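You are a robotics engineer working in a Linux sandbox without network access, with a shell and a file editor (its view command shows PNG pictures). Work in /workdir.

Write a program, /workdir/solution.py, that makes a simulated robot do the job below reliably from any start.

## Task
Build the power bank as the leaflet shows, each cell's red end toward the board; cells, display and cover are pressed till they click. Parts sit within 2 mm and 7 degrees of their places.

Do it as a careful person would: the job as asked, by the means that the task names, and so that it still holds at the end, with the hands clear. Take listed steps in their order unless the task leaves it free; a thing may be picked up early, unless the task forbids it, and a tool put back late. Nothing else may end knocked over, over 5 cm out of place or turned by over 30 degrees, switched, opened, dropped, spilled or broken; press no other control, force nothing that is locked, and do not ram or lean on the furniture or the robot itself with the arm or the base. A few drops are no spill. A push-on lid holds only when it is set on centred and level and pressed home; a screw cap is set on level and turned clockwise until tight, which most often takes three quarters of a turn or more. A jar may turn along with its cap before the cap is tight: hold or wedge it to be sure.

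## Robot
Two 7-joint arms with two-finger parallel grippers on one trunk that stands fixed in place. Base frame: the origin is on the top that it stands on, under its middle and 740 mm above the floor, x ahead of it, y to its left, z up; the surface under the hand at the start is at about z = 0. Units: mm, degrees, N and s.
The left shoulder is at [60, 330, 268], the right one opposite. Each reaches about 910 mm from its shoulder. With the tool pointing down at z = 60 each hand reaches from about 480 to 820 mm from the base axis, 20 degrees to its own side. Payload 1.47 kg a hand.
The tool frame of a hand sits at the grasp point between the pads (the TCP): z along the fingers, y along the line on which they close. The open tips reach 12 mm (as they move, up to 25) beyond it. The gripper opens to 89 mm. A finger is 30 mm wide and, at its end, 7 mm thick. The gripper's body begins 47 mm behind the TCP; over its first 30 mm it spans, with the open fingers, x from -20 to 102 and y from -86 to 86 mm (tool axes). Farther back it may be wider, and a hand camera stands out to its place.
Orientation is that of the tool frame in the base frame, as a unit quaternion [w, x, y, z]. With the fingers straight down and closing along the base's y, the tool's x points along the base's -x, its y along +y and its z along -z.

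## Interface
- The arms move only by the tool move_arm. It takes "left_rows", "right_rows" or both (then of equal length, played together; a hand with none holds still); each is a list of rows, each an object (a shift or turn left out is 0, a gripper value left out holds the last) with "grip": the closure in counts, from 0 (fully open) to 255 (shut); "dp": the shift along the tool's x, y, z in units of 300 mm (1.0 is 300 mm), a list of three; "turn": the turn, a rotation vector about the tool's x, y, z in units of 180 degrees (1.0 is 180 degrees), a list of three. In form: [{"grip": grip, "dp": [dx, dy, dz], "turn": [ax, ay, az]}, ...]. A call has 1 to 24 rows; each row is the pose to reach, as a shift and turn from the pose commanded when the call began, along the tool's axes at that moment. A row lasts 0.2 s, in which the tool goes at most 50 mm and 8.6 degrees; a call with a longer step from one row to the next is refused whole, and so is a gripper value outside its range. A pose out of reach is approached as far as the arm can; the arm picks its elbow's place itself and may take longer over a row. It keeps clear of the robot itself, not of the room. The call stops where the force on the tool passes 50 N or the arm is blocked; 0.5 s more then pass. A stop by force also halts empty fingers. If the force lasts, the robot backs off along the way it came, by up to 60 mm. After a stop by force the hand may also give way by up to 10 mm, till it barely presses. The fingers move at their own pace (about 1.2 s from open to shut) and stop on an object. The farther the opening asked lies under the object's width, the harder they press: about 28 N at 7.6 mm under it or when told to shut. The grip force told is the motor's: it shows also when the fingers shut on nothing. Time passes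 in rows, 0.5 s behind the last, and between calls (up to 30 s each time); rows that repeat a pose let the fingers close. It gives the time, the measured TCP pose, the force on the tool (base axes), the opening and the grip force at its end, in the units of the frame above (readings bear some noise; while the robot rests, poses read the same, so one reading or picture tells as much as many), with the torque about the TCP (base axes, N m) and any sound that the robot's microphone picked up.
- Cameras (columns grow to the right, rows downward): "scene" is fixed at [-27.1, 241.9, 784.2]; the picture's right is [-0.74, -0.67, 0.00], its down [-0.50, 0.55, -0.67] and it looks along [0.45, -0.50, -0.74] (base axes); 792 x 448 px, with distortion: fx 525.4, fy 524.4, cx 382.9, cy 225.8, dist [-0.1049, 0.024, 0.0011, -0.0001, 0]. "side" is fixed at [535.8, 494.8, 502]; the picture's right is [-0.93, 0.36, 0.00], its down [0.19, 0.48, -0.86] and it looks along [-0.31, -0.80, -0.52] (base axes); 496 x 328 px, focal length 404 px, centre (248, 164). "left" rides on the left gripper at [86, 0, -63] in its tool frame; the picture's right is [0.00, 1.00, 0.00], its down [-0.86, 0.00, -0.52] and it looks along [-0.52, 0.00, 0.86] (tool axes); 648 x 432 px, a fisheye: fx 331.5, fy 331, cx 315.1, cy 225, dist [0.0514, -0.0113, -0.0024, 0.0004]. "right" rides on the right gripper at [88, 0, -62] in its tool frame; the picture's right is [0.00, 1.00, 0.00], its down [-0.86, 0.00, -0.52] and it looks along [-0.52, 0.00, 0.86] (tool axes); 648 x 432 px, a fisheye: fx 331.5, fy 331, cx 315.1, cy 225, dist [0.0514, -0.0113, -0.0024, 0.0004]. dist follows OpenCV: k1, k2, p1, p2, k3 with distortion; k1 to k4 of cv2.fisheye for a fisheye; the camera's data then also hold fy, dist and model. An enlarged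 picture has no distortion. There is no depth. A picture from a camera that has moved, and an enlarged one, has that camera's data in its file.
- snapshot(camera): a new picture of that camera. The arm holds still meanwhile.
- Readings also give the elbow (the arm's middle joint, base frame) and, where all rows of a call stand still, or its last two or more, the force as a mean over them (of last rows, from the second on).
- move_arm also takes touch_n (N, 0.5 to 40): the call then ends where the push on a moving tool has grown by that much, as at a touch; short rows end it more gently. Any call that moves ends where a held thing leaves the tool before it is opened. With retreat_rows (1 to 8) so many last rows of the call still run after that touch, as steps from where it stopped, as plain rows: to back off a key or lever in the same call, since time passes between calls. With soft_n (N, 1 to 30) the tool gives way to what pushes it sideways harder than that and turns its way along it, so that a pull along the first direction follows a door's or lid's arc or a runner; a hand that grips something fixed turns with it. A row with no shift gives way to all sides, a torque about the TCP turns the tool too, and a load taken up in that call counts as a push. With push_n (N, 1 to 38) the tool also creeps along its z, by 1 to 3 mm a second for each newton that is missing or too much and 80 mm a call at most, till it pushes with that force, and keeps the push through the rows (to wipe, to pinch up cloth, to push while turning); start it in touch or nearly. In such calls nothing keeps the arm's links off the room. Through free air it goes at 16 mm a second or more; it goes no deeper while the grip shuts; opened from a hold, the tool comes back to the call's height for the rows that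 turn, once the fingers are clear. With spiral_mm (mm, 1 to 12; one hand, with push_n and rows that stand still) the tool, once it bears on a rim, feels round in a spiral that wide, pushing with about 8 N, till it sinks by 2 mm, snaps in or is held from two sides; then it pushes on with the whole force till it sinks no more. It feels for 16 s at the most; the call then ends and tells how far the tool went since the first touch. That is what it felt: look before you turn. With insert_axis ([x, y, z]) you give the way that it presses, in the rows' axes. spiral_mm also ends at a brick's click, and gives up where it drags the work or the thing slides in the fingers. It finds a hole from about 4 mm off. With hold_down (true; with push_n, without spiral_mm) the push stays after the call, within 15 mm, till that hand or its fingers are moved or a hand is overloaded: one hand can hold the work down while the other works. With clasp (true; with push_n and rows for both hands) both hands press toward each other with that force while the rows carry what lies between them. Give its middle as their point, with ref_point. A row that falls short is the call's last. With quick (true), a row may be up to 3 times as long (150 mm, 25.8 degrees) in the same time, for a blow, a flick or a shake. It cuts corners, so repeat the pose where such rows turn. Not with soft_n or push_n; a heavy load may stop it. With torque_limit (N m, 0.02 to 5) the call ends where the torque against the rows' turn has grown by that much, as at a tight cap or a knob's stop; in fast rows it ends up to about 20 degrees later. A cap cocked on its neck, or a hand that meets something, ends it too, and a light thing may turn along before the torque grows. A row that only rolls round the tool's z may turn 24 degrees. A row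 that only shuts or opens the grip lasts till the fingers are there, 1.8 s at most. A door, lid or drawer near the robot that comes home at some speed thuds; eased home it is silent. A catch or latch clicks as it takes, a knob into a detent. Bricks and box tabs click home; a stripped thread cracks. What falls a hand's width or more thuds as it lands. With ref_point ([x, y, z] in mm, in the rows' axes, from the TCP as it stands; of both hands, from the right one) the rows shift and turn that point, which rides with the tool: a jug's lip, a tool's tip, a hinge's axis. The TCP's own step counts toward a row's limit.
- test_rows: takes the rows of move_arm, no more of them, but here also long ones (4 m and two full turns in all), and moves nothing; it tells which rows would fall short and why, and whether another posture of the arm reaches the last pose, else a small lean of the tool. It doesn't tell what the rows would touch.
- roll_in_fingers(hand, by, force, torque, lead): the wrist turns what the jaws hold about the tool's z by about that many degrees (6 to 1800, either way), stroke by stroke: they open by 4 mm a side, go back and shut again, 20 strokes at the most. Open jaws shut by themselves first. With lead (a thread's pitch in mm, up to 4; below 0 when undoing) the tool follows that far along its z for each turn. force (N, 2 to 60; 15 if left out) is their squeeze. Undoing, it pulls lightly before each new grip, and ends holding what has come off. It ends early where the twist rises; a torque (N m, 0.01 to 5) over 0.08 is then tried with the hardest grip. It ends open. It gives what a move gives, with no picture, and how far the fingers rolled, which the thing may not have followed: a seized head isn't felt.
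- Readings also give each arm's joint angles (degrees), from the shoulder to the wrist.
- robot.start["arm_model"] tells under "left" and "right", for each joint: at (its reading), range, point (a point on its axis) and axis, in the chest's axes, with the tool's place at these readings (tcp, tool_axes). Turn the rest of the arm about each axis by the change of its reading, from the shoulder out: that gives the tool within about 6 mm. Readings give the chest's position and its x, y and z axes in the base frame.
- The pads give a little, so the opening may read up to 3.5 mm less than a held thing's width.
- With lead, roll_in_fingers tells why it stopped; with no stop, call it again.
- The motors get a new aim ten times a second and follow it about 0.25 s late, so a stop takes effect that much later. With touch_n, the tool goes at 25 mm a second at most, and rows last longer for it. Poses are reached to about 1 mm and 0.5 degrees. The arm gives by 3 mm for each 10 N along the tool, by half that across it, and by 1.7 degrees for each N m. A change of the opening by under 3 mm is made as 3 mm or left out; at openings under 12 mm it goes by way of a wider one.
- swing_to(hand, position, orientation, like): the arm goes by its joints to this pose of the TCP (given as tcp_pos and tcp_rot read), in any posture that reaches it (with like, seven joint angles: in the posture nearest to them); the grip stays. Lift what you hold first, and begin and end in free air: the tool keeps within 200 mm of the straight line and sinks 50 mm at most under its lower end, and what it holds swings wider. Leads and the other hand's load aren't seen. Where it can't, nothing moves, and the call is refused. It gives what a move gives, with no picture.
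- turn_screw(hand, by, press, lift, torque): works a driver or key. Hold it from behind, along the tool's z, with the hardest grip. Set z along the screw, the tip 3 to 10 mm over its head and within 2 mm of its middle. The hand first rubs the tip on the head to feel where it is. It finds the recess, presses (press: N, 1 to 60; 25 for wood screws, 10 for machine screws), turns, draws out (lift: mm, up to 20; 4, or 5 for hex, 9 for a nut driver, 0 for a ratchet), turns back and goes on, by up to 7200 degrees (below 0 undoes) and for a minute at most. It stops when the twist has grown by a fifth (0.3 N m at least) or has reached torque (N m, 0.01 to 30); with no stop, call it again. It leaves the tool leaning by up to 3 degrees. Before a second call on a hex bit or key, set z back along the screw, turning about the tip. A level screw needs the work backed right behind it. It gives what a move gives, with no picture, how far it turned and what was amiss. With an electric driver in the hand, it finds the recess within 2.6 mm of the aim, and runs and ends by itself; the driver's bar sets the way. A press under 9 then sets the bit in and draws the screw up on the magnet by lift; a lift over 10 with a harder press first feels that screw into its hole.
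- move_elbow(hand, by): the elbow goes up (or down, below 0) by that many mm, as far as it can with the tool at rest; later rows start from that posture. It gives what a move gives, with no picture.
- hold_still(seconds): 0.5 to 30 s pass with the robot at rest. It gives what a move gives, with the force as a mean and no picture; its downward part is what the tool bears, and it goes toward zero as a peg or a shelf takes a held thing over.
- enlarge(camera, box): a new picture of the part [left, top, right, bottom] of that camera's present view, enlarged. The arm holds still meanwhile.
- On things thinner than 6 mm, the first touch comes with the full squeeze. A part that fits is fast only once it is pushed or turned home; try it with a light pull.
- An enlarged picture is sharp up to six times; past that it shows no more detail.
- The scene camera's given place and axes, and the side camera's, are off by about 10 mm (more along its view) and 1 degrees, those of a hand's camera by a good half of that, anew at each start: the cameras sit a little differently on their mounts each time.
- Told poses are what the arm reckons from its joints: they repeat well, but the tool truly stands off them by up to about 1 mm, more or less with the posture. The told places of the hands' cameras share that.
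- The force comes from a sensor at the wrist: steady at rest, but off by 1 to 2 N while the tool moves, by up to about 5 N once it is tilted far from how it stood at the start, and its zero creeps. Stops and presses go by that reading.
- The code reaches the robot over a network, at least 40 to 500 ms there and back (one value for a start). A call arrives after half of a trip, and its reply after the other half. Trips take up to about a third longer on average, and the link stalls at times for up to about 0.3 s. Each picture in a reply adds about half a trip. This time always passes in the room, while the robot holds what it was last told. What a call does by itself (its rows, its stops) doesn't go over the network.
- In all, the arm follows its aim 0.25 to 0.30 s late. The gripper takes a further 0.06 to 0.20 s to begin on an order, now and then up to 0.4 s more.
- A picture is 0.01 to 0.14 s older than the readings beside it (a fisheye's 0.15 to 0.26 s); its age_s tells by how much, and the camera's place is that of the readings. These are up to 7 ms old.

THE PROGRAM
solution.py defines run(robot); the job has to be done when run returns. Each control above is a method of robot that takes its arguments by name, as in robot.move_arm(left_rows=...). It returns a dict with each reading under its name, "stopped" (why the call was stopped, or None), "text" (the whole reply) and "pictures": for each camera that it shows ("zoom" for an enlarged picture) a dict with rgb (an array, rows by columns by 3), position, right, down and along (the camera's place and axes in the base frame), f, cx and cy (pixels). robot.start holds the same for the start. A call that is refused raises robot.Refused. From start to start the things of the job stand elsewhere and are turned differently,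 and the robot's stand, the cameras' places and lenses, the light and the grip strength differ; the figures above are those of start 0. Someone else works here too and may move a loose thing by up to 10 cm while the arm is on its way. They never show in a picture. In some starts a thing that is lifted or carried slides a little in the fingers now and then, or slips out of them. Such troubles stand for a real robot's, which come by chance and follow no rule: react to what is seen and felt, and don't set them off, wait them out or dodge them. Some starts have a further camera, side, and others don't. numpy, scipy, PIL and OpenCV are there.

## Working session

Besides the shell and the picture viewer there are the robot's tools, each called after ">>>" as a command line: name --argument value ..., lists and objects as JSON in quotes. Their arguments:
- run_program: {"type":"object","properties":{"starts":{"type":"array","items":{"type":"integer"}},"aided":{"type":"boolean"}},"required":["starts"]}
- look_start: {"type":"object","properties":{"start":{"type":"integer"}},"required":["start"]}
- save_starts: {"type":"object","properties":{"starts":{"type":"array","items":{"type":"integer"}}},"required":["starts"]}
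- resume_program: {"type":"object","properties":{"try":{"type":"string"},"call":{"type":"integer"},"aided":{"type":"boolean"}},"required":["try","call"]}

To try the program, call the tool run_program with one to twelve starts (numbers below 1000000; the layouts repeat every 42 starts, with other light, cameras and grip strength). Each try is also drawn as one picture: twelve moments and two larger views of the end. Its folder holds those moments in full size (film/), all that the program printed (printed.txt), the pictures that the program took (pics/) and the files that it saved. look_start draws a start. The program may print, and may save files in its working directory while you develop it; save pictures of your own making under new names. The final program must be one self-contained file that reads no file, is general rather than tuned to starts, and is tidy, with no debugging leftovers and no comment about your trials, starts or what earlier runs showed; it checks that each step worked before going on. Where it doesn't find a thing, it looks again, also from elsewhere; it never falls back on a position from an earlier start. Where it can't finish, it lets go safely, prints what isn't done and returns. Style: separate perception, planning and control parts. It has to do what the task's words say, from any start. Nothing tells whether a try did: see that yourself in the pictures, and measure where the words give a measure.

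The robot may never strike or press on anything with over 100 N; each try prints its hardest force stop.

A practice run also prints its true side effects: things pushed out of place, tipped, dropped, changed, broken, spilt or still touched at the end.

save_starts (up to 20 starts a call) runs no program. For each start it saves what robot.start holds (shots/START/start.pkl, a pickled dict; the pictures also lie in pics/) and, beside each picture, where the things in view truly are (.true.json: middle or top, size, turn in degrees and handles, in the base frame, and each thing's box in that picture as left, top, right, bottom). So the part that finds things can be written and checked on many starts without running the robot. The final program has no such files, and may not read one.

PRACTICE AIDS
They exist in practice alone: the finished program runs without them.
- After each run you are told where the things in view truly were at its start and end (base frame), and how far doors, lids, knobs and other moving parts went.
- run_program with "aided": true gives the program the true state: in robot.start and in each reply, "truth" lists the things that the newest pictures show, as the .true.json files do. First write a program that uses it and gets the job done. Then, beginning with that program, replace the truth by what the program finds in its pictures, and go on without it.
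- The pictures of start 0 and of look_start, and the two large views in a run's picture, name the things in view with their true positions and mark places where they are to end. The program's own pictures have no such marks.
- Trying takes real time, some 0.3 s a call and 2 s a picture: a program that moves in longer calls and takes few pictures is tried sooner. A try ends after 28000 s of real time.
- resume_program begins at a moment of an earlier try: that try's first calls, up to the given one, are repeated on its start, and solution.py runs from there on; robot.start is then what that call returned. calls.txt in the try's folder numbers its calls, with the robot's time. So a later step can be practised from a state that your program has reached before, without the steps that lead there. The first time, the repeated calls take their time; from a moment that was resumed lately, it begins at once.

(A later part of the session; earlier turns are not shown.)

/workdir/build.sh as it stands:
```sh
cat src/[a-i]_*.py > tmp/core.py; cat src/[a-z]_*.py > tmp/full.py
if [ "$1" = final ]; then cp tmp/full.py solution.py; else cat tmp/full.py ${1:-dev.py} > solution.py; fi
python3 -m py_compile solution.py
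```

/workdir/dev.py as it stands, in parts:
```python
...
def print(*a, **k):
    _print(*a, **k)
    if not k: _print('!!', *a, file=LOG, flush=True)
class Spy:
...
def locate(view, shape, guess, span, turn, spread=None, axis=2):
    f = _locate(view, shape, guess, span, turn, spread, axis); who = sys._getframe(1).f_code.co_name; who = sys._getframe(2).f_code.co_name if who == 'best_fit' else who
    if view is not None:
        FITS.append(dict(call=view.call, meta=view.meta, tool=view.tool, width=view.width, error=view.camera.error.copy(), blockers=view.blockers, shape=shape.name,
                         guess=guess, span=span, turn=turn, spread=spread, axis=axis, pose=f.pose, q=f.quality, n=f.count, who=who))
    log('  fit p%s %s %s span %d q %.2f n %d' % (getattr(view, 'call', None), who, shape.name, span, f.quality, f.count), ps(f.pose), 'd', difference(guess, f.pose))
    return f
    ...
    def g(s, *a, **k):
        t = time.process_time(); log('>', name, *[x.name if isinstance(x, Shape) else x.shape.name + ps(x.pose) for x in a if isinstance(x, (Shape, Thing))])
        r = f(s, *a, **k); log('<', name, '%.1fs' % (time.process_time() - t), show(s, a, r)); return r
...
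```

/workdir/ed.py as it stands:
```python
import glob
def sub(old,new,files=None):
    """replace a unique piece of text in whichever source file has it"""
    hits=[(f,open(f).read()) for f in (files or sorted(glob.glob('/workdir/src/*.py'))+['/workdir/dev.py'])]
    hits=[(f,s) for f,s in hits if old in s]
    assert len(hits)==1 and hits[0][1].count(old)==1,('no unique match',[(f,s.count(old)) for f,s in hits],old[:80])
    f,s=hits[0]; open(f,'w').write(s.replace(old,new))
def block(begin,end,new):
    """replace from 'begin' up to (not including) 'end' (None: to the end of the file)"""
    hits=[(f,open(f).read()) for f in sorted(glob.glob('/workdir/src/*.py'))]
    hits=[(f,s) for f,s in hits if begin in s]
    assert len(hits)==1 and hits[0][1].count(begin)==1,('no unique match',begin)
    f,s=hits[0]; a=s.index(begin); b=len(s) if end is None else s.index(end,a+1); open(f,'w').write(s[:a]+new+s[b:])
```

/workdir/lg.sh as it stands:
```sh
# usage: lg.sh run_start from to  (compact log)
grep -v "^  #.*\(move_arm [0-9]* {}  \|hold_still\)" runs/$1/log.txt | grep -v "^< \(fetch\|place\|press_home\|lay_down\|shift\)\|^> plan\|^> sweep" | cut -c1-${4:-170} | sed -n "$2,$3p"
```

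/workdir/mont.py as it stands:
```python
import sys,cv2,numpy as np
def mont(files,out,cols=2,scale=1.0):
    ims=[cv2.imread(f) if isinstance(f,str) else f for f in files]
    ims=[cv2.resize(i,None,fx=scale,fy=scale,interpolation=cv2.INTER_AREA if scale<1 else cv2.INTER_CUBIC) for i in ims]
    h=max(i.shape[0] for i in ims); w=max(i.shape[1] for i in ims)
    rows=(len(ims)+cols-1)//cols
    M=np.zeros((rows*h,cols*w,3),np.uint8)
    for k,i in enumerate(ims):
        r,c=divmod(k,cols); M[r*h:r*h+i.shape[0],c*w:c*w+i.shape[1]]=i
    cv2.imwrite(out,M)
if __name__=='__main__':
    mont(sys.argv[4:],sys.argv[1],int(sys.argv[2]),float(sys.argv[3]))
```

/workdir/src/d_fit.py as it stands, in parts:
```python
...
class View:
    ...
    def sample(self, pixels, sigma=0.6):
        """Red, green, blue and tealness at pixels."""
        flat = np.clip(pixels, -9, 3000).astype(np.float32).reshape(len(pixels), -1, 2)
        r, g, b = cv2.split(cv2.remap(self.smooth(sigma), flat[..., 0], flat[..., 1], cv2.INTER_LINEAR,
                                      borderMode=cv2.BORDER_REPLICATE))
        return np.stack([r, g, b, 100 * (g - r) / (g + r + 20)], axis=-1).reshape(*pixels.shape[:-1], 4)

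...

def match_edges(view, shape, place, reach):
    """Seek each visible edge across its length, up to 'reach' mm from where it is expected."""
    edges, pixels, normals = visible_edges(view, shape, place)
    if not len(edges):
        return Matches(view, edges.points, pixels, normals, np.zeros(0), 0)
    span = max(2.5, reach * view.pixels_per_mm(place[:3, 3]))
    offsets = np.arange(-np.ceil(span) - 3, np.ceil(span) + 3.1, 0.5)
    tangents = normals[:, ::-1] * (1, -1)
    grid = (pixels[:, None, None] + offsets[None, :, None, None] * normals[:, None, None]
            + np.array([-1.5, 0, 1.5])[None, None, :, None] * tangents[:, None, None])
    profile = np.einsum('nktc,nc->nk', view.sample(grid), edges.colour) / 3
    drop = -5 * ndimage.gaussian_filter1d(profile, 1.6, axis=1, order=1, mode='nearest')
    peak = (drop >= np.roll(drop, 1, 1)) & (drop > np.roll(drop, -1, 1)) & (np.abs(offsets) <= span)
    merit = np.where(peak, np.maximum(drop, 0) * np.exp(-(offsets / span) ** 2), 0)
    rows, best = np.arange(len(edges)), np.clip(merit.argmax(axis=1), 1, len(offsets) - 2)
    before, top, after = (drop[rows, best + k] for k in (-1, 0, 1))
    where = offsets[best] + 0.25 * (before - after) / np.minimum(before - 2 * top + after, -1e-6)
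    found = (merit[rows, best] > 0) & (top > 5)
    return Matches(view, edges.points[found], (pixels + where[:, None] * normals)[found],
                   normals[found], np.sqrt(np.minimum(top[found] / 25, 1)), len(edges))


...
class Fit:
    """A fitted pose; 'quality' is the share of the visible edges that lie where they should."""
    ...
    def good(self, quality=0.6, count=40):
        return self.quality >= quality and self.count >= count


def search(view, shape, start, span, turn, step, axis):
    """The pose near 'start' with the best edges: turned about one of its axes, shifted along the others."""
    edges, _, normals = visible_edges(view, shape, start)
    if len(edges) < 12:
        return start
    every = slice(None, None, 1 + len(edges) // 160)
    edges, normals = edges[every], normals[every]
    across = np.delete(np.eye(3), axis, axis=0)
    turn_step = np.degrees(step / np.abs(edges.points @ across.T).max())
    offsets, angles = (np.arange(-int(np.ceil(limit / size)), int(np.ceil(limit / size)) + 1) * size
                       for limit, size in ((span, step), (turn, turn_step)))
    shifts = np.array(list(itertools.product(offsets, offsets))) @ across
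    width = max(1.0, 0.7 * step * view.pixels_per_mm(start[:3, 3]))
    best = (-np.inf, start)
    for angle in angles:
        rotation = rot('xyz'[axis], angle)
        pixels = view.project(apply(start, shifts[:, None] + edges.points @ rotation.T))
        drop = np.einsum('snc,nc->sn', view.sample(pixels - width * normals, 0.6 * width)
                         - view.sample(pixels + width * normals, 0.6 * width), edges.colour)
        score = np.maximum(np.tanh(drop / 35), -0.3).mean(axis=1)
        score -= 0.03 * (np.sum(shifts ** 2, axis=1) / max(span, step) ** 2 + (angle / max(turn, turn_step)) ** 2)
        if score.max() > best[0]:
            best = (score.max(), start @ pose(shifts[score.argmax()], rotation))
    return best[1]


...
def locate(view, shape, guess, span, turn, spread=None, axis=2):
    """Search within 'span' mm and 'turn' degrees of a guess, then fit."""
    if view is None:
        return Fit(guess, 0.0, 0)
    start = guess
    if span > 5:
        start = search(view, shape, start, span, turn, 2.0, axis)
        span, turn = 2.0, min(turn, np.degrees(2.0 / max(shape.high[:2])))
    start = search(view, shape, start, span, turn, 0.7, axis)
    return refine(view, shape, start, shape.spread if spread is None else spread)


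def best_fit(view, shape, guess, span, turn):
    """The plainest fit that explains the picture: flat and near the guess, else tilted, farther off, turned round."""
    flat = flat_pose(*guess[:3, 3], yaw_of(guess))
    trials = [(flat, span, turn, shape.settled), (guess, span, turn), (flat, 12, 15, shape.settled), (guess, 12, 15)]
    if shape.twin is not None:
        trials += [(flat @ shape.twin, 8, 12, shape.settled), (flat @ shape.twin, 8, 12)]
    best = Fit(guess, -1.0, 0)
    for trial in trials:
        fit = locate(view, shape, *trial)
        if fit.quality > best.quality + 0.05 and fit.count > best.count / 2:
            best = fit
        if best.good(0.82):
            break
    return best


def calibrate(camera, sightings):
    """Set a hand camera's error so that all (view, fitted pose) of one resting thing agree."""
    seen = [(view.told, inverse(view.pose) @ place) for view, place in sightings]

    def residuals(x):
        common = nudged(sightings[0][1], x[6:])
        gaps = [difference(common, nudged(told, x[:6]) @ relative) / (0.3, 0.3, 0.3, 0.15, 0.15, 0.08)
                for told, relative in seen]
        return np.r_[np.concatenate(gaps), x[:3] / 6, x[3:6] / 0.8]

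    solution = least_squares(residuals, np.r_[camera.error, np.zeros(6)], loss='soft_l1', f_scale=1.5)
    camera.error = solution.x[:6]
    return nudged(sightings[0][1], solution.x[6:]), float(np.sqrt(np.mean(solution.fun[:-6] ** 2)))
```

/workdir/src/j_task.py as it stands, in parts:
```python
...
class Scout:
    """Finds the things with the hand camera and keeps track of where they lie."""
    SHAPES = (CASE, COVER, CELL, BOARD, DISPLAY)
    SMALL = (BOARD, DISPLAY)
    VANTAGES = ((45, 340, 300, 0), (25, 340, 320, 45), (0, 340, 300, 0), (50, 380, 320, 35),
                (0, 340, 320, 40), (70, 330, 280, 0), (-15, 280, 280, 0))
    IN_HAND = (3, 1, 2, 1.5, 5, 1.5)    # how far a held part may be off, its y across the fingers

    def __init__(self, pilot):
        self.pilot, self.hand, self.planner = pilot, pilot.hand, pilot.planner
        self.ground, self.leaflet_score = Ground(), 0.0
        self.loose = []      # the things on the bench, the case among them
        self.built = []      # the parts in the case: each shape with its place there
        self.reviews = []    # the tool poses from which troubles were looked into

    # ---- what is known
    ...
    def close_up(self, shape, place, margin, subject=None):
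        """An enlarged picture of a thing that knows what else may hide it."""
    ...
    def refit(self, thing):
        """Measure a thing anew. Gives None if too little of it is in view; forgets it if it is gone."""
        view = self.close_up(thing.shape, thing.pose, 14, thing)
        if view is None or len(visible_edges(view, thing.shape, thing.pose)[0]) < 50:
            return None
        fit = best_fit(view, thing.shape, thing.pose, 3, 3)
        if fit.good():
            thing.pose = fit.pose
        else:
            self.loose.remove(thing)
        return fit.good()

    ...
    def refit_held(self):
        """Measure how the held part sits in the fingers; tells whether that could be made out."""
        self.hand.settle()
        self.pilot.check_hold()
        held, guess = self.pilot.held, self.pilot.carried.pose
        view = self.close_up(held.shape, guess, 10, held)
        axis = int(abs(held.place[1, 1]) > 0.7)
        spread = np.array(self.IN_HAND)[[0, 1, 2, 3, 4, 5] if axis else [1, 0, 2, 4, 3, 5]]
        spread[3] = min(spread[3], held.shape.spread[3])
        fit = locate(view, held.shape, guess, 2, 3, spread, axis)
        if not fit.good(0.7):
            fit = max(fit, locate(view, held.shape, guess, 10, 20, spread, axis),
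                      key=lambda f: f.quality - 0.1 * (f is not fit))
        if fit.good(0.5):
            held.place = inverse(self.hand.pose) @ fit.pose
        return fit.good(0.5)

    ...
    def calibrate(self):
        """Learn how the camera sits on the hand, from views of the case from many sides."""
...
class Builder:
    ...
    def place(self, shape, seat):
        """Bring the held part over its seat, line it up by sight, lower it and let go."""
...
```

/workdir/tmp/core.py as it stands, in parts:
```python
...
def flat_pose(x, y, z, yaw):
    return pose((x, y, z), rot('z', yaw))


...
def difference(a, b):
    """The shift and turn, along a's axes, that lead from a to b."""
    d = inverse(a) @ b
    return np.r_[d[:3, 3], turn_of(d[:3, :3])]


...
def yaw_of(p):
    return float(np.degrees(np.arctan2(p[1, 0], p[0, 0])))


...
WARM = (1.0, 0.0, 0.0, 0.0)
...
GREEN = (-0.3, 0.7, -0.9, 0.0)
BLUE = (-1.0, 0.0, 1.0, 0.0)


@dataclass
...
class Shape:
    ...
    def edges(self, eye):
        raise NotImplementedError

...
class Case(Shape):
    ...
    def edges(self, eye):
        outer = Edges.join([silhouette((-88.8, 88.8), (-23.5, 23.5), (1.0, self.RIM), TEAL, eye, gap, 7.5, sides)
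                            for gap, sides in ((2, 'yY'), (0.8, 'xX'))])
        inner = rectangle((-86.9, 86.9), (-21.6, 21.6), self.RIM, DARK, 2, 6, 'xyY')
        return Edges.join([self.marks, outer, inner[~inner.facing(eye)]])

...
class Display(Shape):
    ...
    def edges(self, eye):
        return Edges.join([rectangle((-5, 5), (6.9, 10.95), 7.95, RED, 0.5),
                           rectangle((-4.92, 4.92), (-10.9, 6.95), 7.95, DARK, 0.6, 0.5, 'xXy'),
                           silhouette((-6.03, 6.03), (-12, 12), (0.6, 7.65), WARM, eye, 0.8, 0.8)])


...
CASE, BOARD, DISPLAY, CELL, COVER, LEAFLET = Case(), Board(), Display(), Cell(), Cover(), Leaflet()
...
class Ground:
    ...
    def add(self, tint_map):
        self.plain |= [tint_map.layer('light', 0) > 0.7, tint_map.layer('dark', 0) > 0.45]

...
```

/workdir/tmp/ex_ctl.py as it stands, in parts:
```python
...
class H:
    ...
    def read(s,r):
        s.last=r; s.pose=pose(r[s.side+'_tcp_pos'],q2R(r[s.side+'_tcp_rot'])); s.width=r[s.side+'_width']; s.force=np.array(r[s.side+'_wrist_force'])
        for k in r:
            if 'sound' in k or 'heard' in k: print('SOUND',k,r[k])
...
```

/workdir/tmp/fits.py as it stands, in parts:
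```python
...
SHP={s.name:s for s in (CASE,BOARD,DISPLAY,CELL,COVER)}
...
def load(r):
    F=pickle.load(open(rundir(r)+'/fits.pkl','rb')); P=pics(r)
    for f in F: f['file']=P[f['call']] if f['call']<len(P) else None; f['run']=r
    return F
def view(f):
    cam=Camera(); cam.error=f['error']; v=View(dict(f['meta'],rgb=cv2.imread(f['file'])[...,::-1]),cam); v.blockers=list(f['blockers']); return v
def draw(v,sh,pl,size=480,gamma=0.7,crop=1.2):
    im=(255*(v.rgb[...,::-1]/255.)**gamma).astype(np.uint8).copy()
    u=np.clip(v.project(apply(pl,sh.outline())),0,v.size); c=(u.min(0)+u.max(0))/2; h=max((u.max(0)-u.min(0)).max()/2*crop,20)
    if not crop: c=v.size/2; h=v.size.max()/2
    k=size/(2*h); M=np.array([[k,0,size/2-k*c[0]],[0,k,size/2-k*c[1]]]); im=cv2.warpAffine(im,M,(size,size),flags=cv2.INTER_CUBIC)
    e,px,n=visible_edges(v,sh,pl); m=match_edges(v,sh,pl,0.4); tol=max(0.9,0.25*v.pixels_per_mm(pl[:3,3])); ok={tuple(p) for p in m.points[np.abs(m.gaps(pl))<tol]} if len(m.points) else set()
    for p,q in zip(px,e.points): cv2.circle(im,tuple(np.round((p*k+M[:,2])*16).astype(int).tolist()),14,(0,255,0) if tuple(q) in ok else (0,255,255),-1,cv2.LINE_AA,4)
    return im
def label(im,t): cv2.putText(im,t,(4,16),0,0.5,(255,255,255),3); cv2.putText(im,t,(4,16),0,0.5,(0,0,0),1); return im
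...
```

>>> run_program --starts '[0,1,2,3]'

```text
start 0: the program ran to its end; ended at 808 s after 476 calls; force stops 0; side effects: none; picture: runs/023_start0/film.png
truly, at the start (base frame, mm): power bank case middle [273.0, -187.0, 10.0], turned 33.0 degrees; charger board middle [332.0, 69.0, 14.0], turned -74.0 degrees; purple cell middle [475.0, -428.0, 9.0], turned -163.0 degrees; purple cell middle [198.0, -352.0, 9.0], turned 13.0 degrees; purple cell middle [362.0, -451.0, 9.0], turned -157.0 degrees; purple cell middle [506.0, -304.0, 9.0], turned -94.0 degrees; charge display middle [404.0, 89.0, 14.0], turned -74.0 degrees; power bank cover middle [407.0, -145.0, 10.0], turned -95.0 degrees; cell mat middle [399.0, -323.0, 4.0], turned -90.0 degrees; black work mat middle [358.0, -141.0, 2.0], turned -95.0 degrees; small parts mat middle [365.0, 78.0, 5.0], turned -74.0 degrees; power bank leaflet middle [631.0, -164.0, 133.0], turned -89.0 degrees; scrap tray middle [399.0, 213.0, 11.0], turned -90.0 degrees
truly, at the end (base frame, mm): power bank case middle [274.0, -187.0, 9.0], turned 33.0 degrees; charger board middle [214.0, -225.0, 14.0], turned 33.0 degrees; purple cell middle [322.0, -169.0, 14.0], turned 33.0 degrees; purple cell middle [263.0, -207.0, 14.0], turned 33.0 degrees; purple cell middle [310.0, -150.0, 14.0], turned 33.0 degrees; purple cell middle [251.0, -189.0, 14.0], turned 33.0 degrees; charge display middle [218.0, -223.0, 19.0], turned 35.0 degrees; power bank cover middle [274.0, -187.0, 20.0], turned 33.0 degrees; black work mat middle [358.0, -140.0, 2.0], turned -95.0 degrees; small parts mat middle [365.0, 78.0, 5.0], turned -74.0 degrees; power bank leaflet middle [631.0, -164.0, 133.0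], turned -89.0 degrees; scrap tray middle [399.0, 213.0, 11.0], turned -90.0 degrees; cell mat middle [400.0, -323.0, 4.0], turned -90.0 degrees; phone cover middle [369.0, 398.0, 29.0], turned -90.0 degrees; blue battery middle [429.0, 590.0, 14.0], turned -90.0 degrees; green parts mat middle [389.0, 590.0, 5.0], turned -90.0 degrees
display: the fingers have no room at the seat
cell: the fingers shut at 10 mm, not on the cell
cell: the arm fell short
cell: no grip of the cell bears a closer look
cell: no grip of the cell bears a closer look
cell: no grip of the cell bears a closer look
cell: the cell slipped out of the fingers
cell: the cell slipped out of the fingers
cell: there is no way to take the cell
cell: the cell lies askew
The power bank is built.
calls 476 pictures 117 cpu 70

start 1: the program ran to its end; ended at 483 s after 368 calls; force stops 0; side effects: none; picture: runs/023_start1/film.png
truly, at the start (base frame, mm): power bank case middle [268.0, -78.0, 9.0], turned -24.0 degrees; charger board middle [294.0, 80.0, 14.0], turned -114.0 degrees; purple cell middle [187.0, -334.0, 9.0], turned -56.0 degrees; purple cell middle [472.0, -270.0, 11.0], turned 36.0 degrees; purple cell middle [470.0, -376.0, 11.0], turned -97.0 degrees; purple cell middle [313.0, -168.0, 12.0], turned 180.0 degrees; charge display middle [362.0, 50.0, 14.0], turned -114.0 degrees; power bank cover middle [323.0, -220.0, 9.0], turned 0.0 degrees; cell mat middle [399.0, -323.0, 4.0], turned -90.0 degrees; power bank leaflet middle [643.0, -185.0, 133.0], turned -88.0 degrees; black work mat middle [397.0, -127.0, 2.0], turned -91.0 degrees; small parts mat middle [325.0, 66.0, 5.0], turned -114.0 degrees; scrap tray middle [399.0, 213.0, 11.0], turned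 -90.0 degrees
truly, at the end (base frame, mm): power bank case middle [268.0, -78.0, 9.0], turned -24.0 degrees; charger board middle [203.0, -48.0, 11.0], turned -24.0 degrees; purple cell middle [187.0, -334.0, 9.0], turned -56.0 degrees; purple cell middle [472.0, -270.0, 11.0], turned 36.0 degrees; purple cell middle [470.0, -376.0, 11.0], turned -97.0 degrees; purple cell middle [313.0, -168.0, 12.0], turned 180.0 degrees; charge display middle [94.0, -11.0, 4.0], turned -28.0 degrees; power bank cover middle [323.0, -220.0, 9.0], turned 0.0 degrees; black work mat middle [397.0, -127.0, 2.0], turned -91.0 degrees; small parts mat middle [325.0, 66.0, 5.0], turned -114.0 degrees; scrap tray middle [399.0, 213.0, 11.0], turned -90.0 degrees; cell mat middle [399.0, -323.0, 4.0], turned -90.0 degrees; power bank leaflet middle [643.0, -185.0, 133.0], turned -88.0 degrees; phone cover middle [369.0, 398.0, 29.0], turned -90.0 degrees; blue battery middle [429.0, 590.0, 14.0], turned -90.0 degrees; green parts mat middle [389.0, 590.0, 5.0], turned -90.0 degrees
display: the display does not sit in the fingers as it should
display: the display does not sit in the fingers as it should
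display: the display does not sit in the fingers as it should
display: the display does not sit in the fingers as it should
display: the display does not sit in the fingers as it should
display: the display does not sit in the fingers as it should
display: the display does not sit in the fingers as it should
display: the display does not sit in the fingers as it should
display: the display does not sit in the fingers as it should
display: the display does not sit in the fingers as it should
display: the display does not sit in the fingers as it should
display: the display does not sit in the fingers as it should
display: the fingers shut at 15 mm, not on the display
display: there is no way to take the display
Not built in: display, cell, cell, cell, cell, cover
calls 368 pictures 109 cpu 40

start 2: the program ran to its end; ended at 446 s after 298 calls; force stops 0; side effects: none; picture: runs/023_start2/film.png
truly, at the start (base frame, mm): power bank case middle [321.0, -113.0, 9.0], turned 161.0 degrees; charger board middle [291.0, 56.0, 14.0], turned -107.0 degrees; purple cell middle [411.0, -276.0, 9.0], turned 163.0 degrees; purple cell middle [386.0, -414.0, 11.0], turned -98.0 degrees; purple cell middle [215.0, -235.0, 9.0], turned -117.0 degrees; purple cell middle [220.0, -339.0, 9.0], turned 163.0 degrees; charge display middle [361.0, 34.0, 14.0], turned -107.0 degrees; power bank cover middle [473.0, -152.0, 10.0], turned -88.0 degrees; cell mat middle [421.0, -345.0, 4.0], turned -87.0 degrees; power bank leaflet middle [653.0, -140.0, 133.0], turned -90.0 degrees; black work mat middle [423.0, -154.0, 2.0], turned -88.0 degrees; small parts mat middle [323.0, 46.0, 5.0], turned -107.0 degrees; scrap tray middle [399.0, 213.0, 11.0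], turned -90.0 degrees
truly, at the end (base frame, mm): power bank case middle [327.0, -105.0, 9.0], turned 160.0 degrees; charger board middle [394.0, -129.0, 16.0], turned 160.0 degrees; purple cell middle [277.0, -98.0, 12.0], turned 159.0 degrees; purple cell middle [284.0, -77.0, 12.0], turned 160.0 degrees; purple cell middle [351.0, -102.0, 15.0], turned 160.0 degrees; purple cell middle [343.0, -123.0, 14.0], turned 161.0 degrees; charge display middle [390.0, -128.0, 21.0], turned 159.0 degrees; power bank cover middle [327.0, -105.0, 20.0], turned 159.0 degrees; small parts mat middle [323.0, 46.0, 5.0], turned -107.0 degrees; black work mat middle [424.0, -154.0, 2.0], turned -88.0 degrees; scrap tray middle [399.0, 213.0, 11.0], turned -90.0 degrees; power bank leaflet middle [653.0, -140.0, 133.0], turned -90.0 degrees; cell mat middle [421.0, -345.0, 4.0], turned -88.0 degrees; phone cover middle [369.0, 398.0, 29.0], turned -90.0 degrees; blue battery middle [429.0, 590.0, 14.0], turned -90.0 degrees; green parts mat middle [389.0, 590.0, 5.0], turned -90.0 degrees
cell: there is no way to take the cell
cover: the cover does not go down into its seat
The power bank is built.
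calls 298 pictures 89 cpu 29

start 3: the program ran to its end; ended at 418 s after 307 calls; force stops 0; side effects: none; picture: runs/023_start3/film.png
truly, at the start (base frame, mm): power bank case middle [362.0, -138.0, 10.0], turned -90.0 degrees; charger board middle [345.0, 90.0, 14.0], turned -121.0 degrees; purple cell middle [489.0, -234.0, 12.0], turned -96.0 degrees; purple cell middle [443.0, -112.0, 12.0], turned 118.0 degrees; purple cell middle [296.0, -420.0, 9.0], turned 179.0 degrees; purple cell middle [454.0, -369.0, 12.0], turned 113.0 degrees; charge display middle [409.0, 52.0, 14.0], turned -121.0 degrees; power bank cover middle [208.0, -214.0, 7.0], turned 33.0 degrees; cell mat middle [399.0, -323.0, 4.0], turned -90.0 degrees; black work mat middle [404.0, -138.0, 2.0], turned -90.0 degrees; small parts mat middle [375.0, 72.0, 5.0], turned -121.0 degrees; power bank leaflet middle [615.0, -127.0, 133.0], turned -90.0 degrees; scrap tray middle [399.0, 213.0, 11.0], turned -90.0 degrees
truly, at the end (base frame, mm): power bank case middle [364.0, -136.0, 9.0], turned -90.0 degrees; charger board middle [364.0, -65.0, 14.0], turned -90.0 degrees; purple cell middle [375.0, -115.0, 14.0], turned -89.0 degrees; purple cell middle [353.0, -115.0, 14.0], turned -90.0 degrees; purple cell middle [375.0, -186.0, 14.0], turned -90.0 degrees; purple cell middle [352.0, -186.0, 14.0], turned -90.0 degrees; charge display middle [364.0, -69.0, 19.0], turned -90.0 degrees; power bank cover middle [364.0, -136.0, 20.0], turned -90.0 degrees; black work mat middle [404.0, -138.0, 2.0], turned -90.0 degrees; small parts mat middle [375.0, 72.0, 5.0], turned -121.0 degrees; power bank leaflet middle [615.0, -127.0, 133.0], turned -90.0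 degrees; scrap tray middle [399.0, 213.0, 11.0], turned -90.0 degrees; cell mat middle [399.0, -323.0, 4.0], turned -90.0 degrees; phone cover middle [369.0, 398.0, 29.0], turned -90.0 degrees; blue battery middle [429.0, 590.0, 14.0], turned -90.0 degrees; green parts mat middle [389.0, 590.0, 5.0], turned -90.0 degrees
cell: the cell is not seen where it was
cell: the cell slipped out of the fingers
cell: the cell slipped out of the fingers
The power bank is built.
calls 307 pictures 89 cpu 29
```

```bash
cd /workdir && sh lg.sh 023_start1 1 400 175 | grep -n "" | sed -n 38,95p
```

```text
38:  fit p21 scan display span 12 q 0.00 n 39 (476.4 -356.5 -5.6 | 0.0 -0.0 -11.0) d [ 16.7  -4.  -12.6   0.   -0.   11.7]
39:  fit p21 scan display span 12 q 0.18 n 120 (471.9 -346.0 6.6 | 0.5 -1.7 -14.8) d [ 8.5  3.9 -0.4  0.6 -1.7  7.9]
40:  fit p22 scan display span 8 q 0.21 n 212 (472.9 -331.1 14.7 | 0.0 0.0 90.5) d [ 4.   3.4  7.7  0.   0.  -9.1]
41:  fit p22 scan display span 8 q 0.21 n 212 (473.7 -333.7 12.3 | 1.0 2.4 89.8) d [ 1.3  3.   5.3  1.2  2.3 -9.8]
42:  fit p22 scan display span 12 q 0.21 n 212 (472.9 -331.1 14.7 | 0.0 0.0 90.5) d [ 4.   3.4  7.7  0.   0.  -9.1]
43:  fit p22 scan display span 12 q 0.21 n 212 (473.7 -333.7 12.3 | 1.0 2.4 89.8) d [ 1.3  3.   5.3  1.2  2.3 -9.8]
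44:< sweep 3.7s leaflet 0.00 None
45:  snapshot p23 (367.9 -186.7 320.5 | 179.4 -44.9 25.1)
46:  fit p24 scan display span 8 q 1.00 n 212 (362.1 50.2 11.2 | 0.0 0.0 -113.5) d [3.7 2.  4.2 0.  0.  5.3]
47:< sweep 1.1s leaflet 0.66 (640.8 -184.3 0.0 | 0.0 0.0 -88.4)
48:> fetch board
49:< plan 0.2s cost 0 open 47.0 swing False (295.7 83.7 36.9 | 180.0 -0.0 -113.5)
50:  #51 move_arm 1 {} grip 120 [ 368.2 -187.4  320.5] w 47.5 F [ 0.4 -0.2  0.4]    
51:  fit p25 refit board span 3 q 0.92 n 236 (293.9 80.1 10.2 | 0.0 0.0 -113.6) d [-0.1 -0.2  0.1  0.   0.  -0.1]
52:< plan 0.2s cost 0 open 47.0 swing False (295.5 83.8 37.0 | -180.0 0.0 -113.6)
53:  #56 move_arm 9 {'touch_n': 4.0}  [295.8  84.5  37.9] w 47.5 F [ 0.2 -0.4  0.4]   [-52 -56 105 122  65  62 132] 
54:  #57 move_arm 1 {} grip 178 [295.8  84.5  38. ] w 35.6 F [ 0.1 -0.5  0.4]    
55:> place board
56:  fit p26 refit_held board span 2 q 0.85 n 236 (203.2 -46.9 28.7 | 0.2 -2.1 -24.2) d [-0.7  0.  -0.5 -0.3 -0.4  0.4]
57:  fit p27 refit case span 3 q 0.96 n 446 (268.3 -76.7 1.6 | 0.1 -0.7 -24.3) d [-0.6  0.1 -0.3  0.1 -0.7  0. ]
58:  fit p28 refit_held board span 2 q 0.86 n 236 (202.5 -46.9 15.5 | 0.5 -0.7 -24.4) d [-0.2 -0.1 -0.4  0.1 -0.1 -0.3]
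59:  fit p29 refit case span 3 q 0.95 n 390 (268.4 -76.8 1.4 | 0.2 -0.8 -24.3) d [ 0.2 -0.1 -0.2  0.2 -0.8  0. ]
60:  #68 move_arm 3 {'touch_n': 4.0}  [199.5 -45.6  35.5] w 35.6 F [ 0.3 -0.2  0.6]    
61:  #69 move_arm 1 {} grip 139 [199.5 -45.8  35.4] w 40.0 F [ 0.2 -0.3  0.3]    
62:  fit p30 refit board span 3 q 0.99 n 178 (204.0 -47.6 8.7 | -0.0 -0.0 -24.0) d [ 0.9  0.2  1.3 -0.  -0.   0.2]
63:  fit p31 refit case span 3 q 0.96 n 511 (268.5 -76.6 1.6 | 0.1 -0.9 -24.4) d [ 0.1  0.3  0.2  0.1 -0.9 -0.1]
64:rests_on board [ 0.9 -0.1  1.2 -0.1  0.9  0.3] True
65:rests_on board [ 0.9 -0.1  1.2 -0.1  0.9  0.3] True
66:> press_home board(204.0 -47.6 8.7 | -0.0 -0.0 -24.0)
67:> fetch display
68:< plan 0.2s cost 0 open 35.0 swing False (362.1 50.2 39.1 | -180.0 0.0 -113.5)
69:  #74 move_arm 1 {} grip 155 [199.4 -45.8  80.3] w 35.2 F [ 0.3 -0.3  0.5]    
70:  fit p32 refit display span 3 q 1.00 n 212 (362.0 50.6 9.7 | 0.0 0.0 -113.5) d [-0.4 -0.3 -1.6  0.   0.   0. ]
71:< plan 0.2s cost 0 open 35.0 swing False (362.0 50.6 37.5 | -180.0 0.0 -113.5)
72:  #79 move_arm 9 {'touch_n': 4.0}  [362.3  51.1  37.8] w 35.2 F [ 0.1 -0.6  0.5]   [-62 -55 107 120  64  60 123] 
73:  #80 move_arm 1 {} grip 212 [362.5  50.8  37.8] w 24.0 F [ 0.  -0.4  0.5]    
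74:> place display
75:  fit p33 refit_held display span 2 q 0.41 n 212 (209.3 -49.0 33.8 | 1.1 -8.3 -24.6) d [ 1.4  0.5 -2.1  1.4 -7.6 -0.2]
76:  fit p33 refit_held display span 10 q 0.35 n 212 (205.8 -47.8 32.5 | -1.6 32.6 -24.0) d [-2.3  0.1 -3.3 -1.3 33.3  0.9]
77:> lay_down
78:  fit p34 refit_held display span 2 q 0.41 n 212 (209.4 -49.1 33.9 | 1.2 -8.4 -24.7) d [ 1.5  0.5 -2.   1.5 -7.8 -0.3]
79:  fit p34 refit_held display span 10 q 0.36 n 212 (205.7 -47.8 32.4 | -1.7 32.4 -24.0) d [-2.4  0.1 -3.5 -1.4 33.1  0.9]
80:  #87 move_arm 17 {'touch_n': 4.0}  [159.3 -29.8  28.1] w 24.0 F [-0.1 -0.2  1.1]  stopped in row 17 (right hand): the force on the tool change [-10 -35  92 156  61  40  53] 
81:  #88 move_arm 1 {} grip 173 [159.3 -29.8  28. ] w 28.8 F [ 0.3 -0.2  0.3]    
82:  fit p35 refit display span 3 q 0.93 n 212 (159.9 -29.6 -0.4 | 0.0 0.0 -24.0) d [-0.2  0.2 -0.4  0.   0.   0.3]
83:!! display: the display does not sit in the fingers as it should
84:> review
85:  #92 move_arm 1 {} grip 0 [159.3 -30.   72.9] w 88.9 F [ 0.1 -0.4  0.3]    
86:  fit p36 refit case span 3 q 0.96 n 673 (268.7 -77.2 1.7 | 0.1 -0.8 -24.4) d [ 0.4 -0.5  0.1  0.1 -0.8 -0. ]
87:< review 0.4s 
88:> fetch display
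89:< plan 0.2s cost 0 open 35.0 swing False (159.9 -29.6 27.5 | -180.0 0.0 -24.0)
90:  #96 move_arm 1 {} grip 155 [279.8 -80.  110. ] w 35.2 F [ 0.3 -0.3  0.5]    
91:  fit p37 refit display span 3 q 0.96 n 212 (159.8 -29.8 -0.1 | 0.0 0.0 -24.0) d [ 0.  -0.2  0.3  0.   0.  -0. ]
92:  fit p38 refit case span 3 q 0.98 n 310 (268.1 -76.5 1.3 | 0.1 -0.7 -24.3) d [-0.8  0.4 -0.5  0.1 -0.7  0. ]
93:< plan 0.2s cost 0 open 35.0 swing False (159.8 -29.8 27.7 | -180.0 0.0 -24.0)
94:  #102 move_arm 9 {'touch_n': 4.0}  [160.1 -29.9  28. ] w 35.2 F [ 0.3 -0.3  0.5]   [-11 -33  92 156  59  40  54] 
95:  #103 move_arm 1 {} grip 212 [160.1 -29.9  28. ] w 24.0 F [ 0.3 -0.3  0.6]    
```

```bash
cd /workdir && grep "refit_held display span 2" runs/023_start[023]/log.txt runs/021_start23/log.txt | cut -c1-150; python3 tmp/fits.py 023_start1 33 39 32
```

```text
runs/023_start0/log.txt:  fit p32 refit_held display span 2 q 0.75 n 212 (216.6 -224.7 37.9 | 0.1 0.6 32.2) d [ 0.1 -0.6  1.2  1.5  2.7 -1.6]
runs/023_start0/log.txt:  fit p34 refit_held display span 2 q 0.70 n 212 (217.6 -225.4 25.7 | 0.1 -1.5 33.2) d [-0.1  0.2  0.1  0.8 -0.2 -0.6]
runs/023_start0/log.txt:  fit p36 refit_held display span 2 q 0.76 n 212 (217.4 -225.7 25.4 | -0.5 -1.3 33.7) d [-0.4 -0.2 -0.3 -0.6  0.2  0.4]
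runs/023_start0/log.txt:  fit p40 refit_held display span 2 q 0.65 n 212 (216.5 -225.3 36.6 | -0.8 1.3 32.9) d [-0.3 -0.7  0.5  0.7  3.2 -0.9]
runs/023_start0/log.txt:  fit p42 refit_held display span 2 q 0.75 n 212 (217.6 -225.3 25.2 | 0.2 -1.6 33.0) d [ 1.1  0.2  0.6  0.5 -0.5 -0.7]
runs/023_start2/log.txt:  fit p39 refit_held display span 2 q 0.77 n 212 (383.9 -132.8 39.3 | 0.2 0.3 161.1) d [ 0.5 -0.8  0.2  0.   0.5  0.3]
runs/023_start2/log.txt:  fit p41 refit_held display span 2 q 0.87 n 212 (384.7 -133.0 25.2 | -0.3 0.4 161.1) d [ 0.2  0.1 -0.2  0.2 -0.1  0. ]
runs/023_start3/log.txt:  fit p32 refit_held display span 2 q 0.87 n 212 (361.5 -69.3 38.4 | -0.4 -0.6 -90.2) d [-0.4 -0.2 -0.3 -0.3 -0.3 -0. ]
runs/023_start3/log.txt:  fit p34 refit_held display span 2 q 0.87 n 212 (361.8 -69.5 24.4 | -0.1 -0.1 -90.2) d [ 0.2  0.1  0.4 -0.1  0.  -0. ]
runs/021_start23/log.txt:  fit p34 refit_held display span 2 q 1.00 n 165 (362.3 -69.9 50.6 | -0.2 0.4 -88.7) d [-0.4 -0.5  0.4 -0.3  0.1  0.1]
runs/021_start23/log.txt:  fit p36 refit_held display span 2 q 1.00 n 165 (361.6 -70.3 24.1 | -0.1 -0.2 -88.7) d [ 0.3  0.3 -0.1 -0.1 -0.2 -0.1]
```

View /workdir/tmp/a.png

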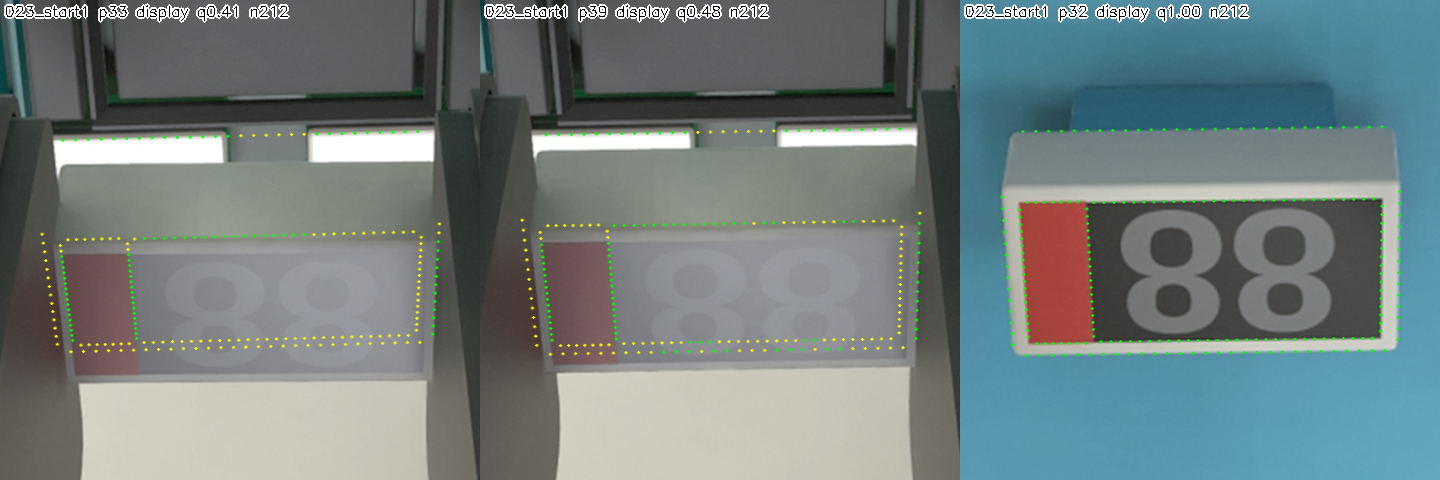

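```bash
cd /workdir && cat > tmp/e3.py <<'E'
from ed import *
sub("BLUE = (-1.0, 0.0, 1.0, 0.0)\n","BLUE = (-1.0, 0.0, 1.0, 0.0)\nANY = (0.0, 0.0, 0.0, 0.0)    # for an edge whose outer side may be lighter or darker\n")
sub("(0.6, 7.65), WARM, eye, 0.8, 0.8)","(0.6, 7.65), ANY, eye, 0.8, 0.8)")
sub('''def match_edges(view, shape, place, reach):''','''def contrast(steps, colours):
    """How well steps of colour, from the outer side of edges to the inner side, suit their mixes."""
    return np.where(colours.any(axis=-1), np.sum(steps * colours, axis=-1),
                    0.5 * np.linalg.norm(steps[..., :3], axis=-1))


def match_edges(view, shape, place, reach):''')
sub('''    profile = np.einsum('nktc,nc->nk', view.sample(grid), edges.colour) / 3
    drop = -5 * ndimage.gaussian_filter1d(profile, 1.6, axis=1, order=1, mode='nearest')
''','''    slopes = ndimage.gaussian_filter1d(view.sample(grid).mean(axis=2), 1.6, axis=1, order=1, mode='nearest')
    drop = contrast(-5 * slopes, edges.colour[:, None])
''')
sub('''        drop = np.einsum('snc,nc->sn', view.sample(pixels - width * normals, 0.6 * width)
                         - view.sample(pixels + width * normals, 0.6 * width), edges.colour)
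        score = np.maximum(np.tanh(drop / 35), -0.3).mean(axis=1)
''','''        inner, outer = (view.sample(pixels + side * width * normals, 0.6 * width) for side in (-1, 1))
        score = np.maximum(np.tanh(contrast(inner - outer, edges.colour) / 20), -0.3).mean(axis=1)
''')
block("def best_fit(","def calibrate(camera",'''def plainest(fits, guess):
    """Of fits in the order of their plainness, the first that is good or else clearly better than those before."""
    best = Fit(guess, -1.0, 0)
    for fit in fits:
        if fit.quality > best.quality + 0.05 and fit.count > best.count / 2:
            best = fit
        if best.good(0.82):
            break
    return best


def fit_lying(view, shape, guess, span, turn):
    """Fit a thing that lies flat and near the guess, or else tilted, farther off or turned round."""
    flat = guess if shape is CASE else flat_pose(*guess[:3, 3], yaw_of(guess))
    trials = [(flat, span, turn, shape.settled), (guess, span, turn), (flat, 12, 15, shape.settled), (guess, 12, 15)]
    if shape.twin is not None:
        trials += [(flat @ shape.twin, 8, 12, shape.settled), (flat @ shape.twin, 8, 12)]
    return plainest((locate(view, shape, *trial) for trial in trials), guess)


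def fit_held(view, shape, guess, axis):
    """Fit a part that has one of its axes across the fingers: it can only slide along them and turn about that."""
    spread = np.array((3, 1, 2, 1.5, 5, 1.5) if axis else (1, 3, 2, 5, 1.5, 1.5))
    spread[3] = min(spread[3], shape.spread[3])
    return plainest((locate(view, shape, guess, span, turn, spread, axis) for span, turn in ((0, 0), (2, 3), (10, 20))),
                    guess)


''')
sub('''    start = search(view, shape, start, span, turn, 0.7, axis)
''','''    if span:
        start = search(view, shape, start, span, turn, 0.7, axis)
''')
block('''        view = self.close_up(held.shape, guess, 10, held)''','''        if fit.good(0.5):''','''        fit = fit_held(self.close_up(held.shape, guess, 10, held), held.shape, guess, int(abs(held.place[1, 1]) > 0.7))
''')
sub("    IN_HAND = (3, 1, 2, 1.5, 5, 1.5)    # how far a held part may be off, its y across the fingers\n","")
s=open('src/j_task.py').read().replace('best_fit(','fit_lying('); open('src/j_task.py','w').write(s)
sub("who = sys._getframe(1).f_code.co_name; who = sys._getframe(2).f_code.co_name if who == 'best_fit' else who","who = sys._getframe(1).f_code.co_name; who = sys._getframe(4).f_code.co_name if who == '<genexpr>' else who")
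E
PYTHONPATH=. python3 tmp/e3.py && sh build.sh && cat > tmp/refit.py <<'E'
# usage: refit.py shape who runs... : redo the fits with the present model
import sys; sys.path.insert(0,'tmp')
from fits import *
import time
shape,who=sys.argv[1:3]; ims=[]
for r in sys.argv[3:]:
    F=[f for f in load(r) if f['shape']==shape and f['who']==who]; seen=set()
    for f in F:
        if f['call'] in seen: continue
        seen.add(f['call']); old=max([g for g in F if g['call']==f['call']],key=lambda g:g['q']); v=view(f); sh=SHP[shape]; t=time.time()
        a=fit_held(v,sh,f['guess'],f['axis']) if who=='refit_held' else fit_lying(v,sh,f['guess'],f['span'],f['turn'])
        print(r,f['call'],'old %.2f new %.2f n%d'%(old['q'],a.quality,a.count),difference(f['guess'],a.pose),'%.1fs'%(time.time()-t))
        ims.append((a.quality,label(draw(v,sh,a.pose),'%s p%d q%.2f'%(r,f['call'],a.quality))))
mont([i for q,i in sorted(ims,key=lambda e:e[0])[:6]],'tmp/a.png',3,1)
E
OMP_NUM_THREADS=1 timeout 500 python3 tmp/refit.py display refit_held 023_start0 023_start1 023_start2 023_start3 021_start23 | awk 'NR<12||NR>28'
```

```text
023_start0 32 old 0.75 new 0.91 n212 [ 0.52 -0.71  0.94  1.16 -0.17 -1.1 ] 0.0s
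023_start0 34 old 0.70 new 0.90 n212 [-0.92 -0.19 -1.07 -0.81 -2.53  1.17] 0.0s
023_start0 36 old 0.76 new 0.90 n212 [-0.67 -0.4  -1.06 -1.48 -2.37  1.66] 0.0s
023_start0 40 old 0.65 new 0.91 n212 [-0.05 -0.86  0.08 -0.04  0.15 -0.09] 0.0s
023_start0 42 old 0.75 new 0.90 n212 [ 0.64 -0.07 -0.34 -0.57 -3.02  0.62] 0.0s
023_start1 33 old 0.41 new 0.80 n212 [-1.13  0.17 -1.39 -0.51  0.76  0.27] 0.2s
023_start1 34 old 0.41 new 0.80 n212 [-1.12  0.17 -1.34 -0.5   0.75  0.25] 0.2s
023_start1 39 old 0.48 new 0.80 n212 [-0.34 -0.02 -0.76  0.32  0.18  0.08] 0.2s
023_start1 40 old 0.46 new 0.80 n212 [-0.33 -0.02 -0.74  0.32  0.17  0.08] 0.2s
023_start1 45 old 0.41 new 0.79 n212 [-0.14 -0.04 -0.58  0.19  0.2   0.28] 0.2s
023_start1 46 old 0.42 new 0.80 n212 [-0.1  -0.04 -0.55  0.22  0.18  0.26] 0.2s
023_start1 100 old 0.47 new 0.79 n212 [-0.87  0.03 -1.13 -0.24  0.83 -0.15] 0.2s
023_start2 39 old 0.77 new 0.83 n212 [ 0.52 -0.79  0.21  0.01  0.46  0.28] 0.0s
023_start2 41 old 0.87 new 0.87 n212 [ 0.2   0.11 -0.17  0.15 -0.1   0.04] 0.0s
023_start3 32 old 0.87 new 0.87 n212 [-0.4  -0.14 -0.32 -0.23 -0.28  0.02] 0.0s
023_start3 34 old 0.87 new 0.87 n212 [ 0.18  0.08  0.38 -0.06  0.05 -0.01] 0.0s
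021_start23 34 old 1.00 new 1.00 n166 [-0.4  -0.49  0.45 -0.34 -0.2   0.04] 0.0s
021_start23 36 old 1.00 new 1.00 n181 [ 0.3   0.39  0.03 -0.1  -0.52 -0.14] 0.0s
```

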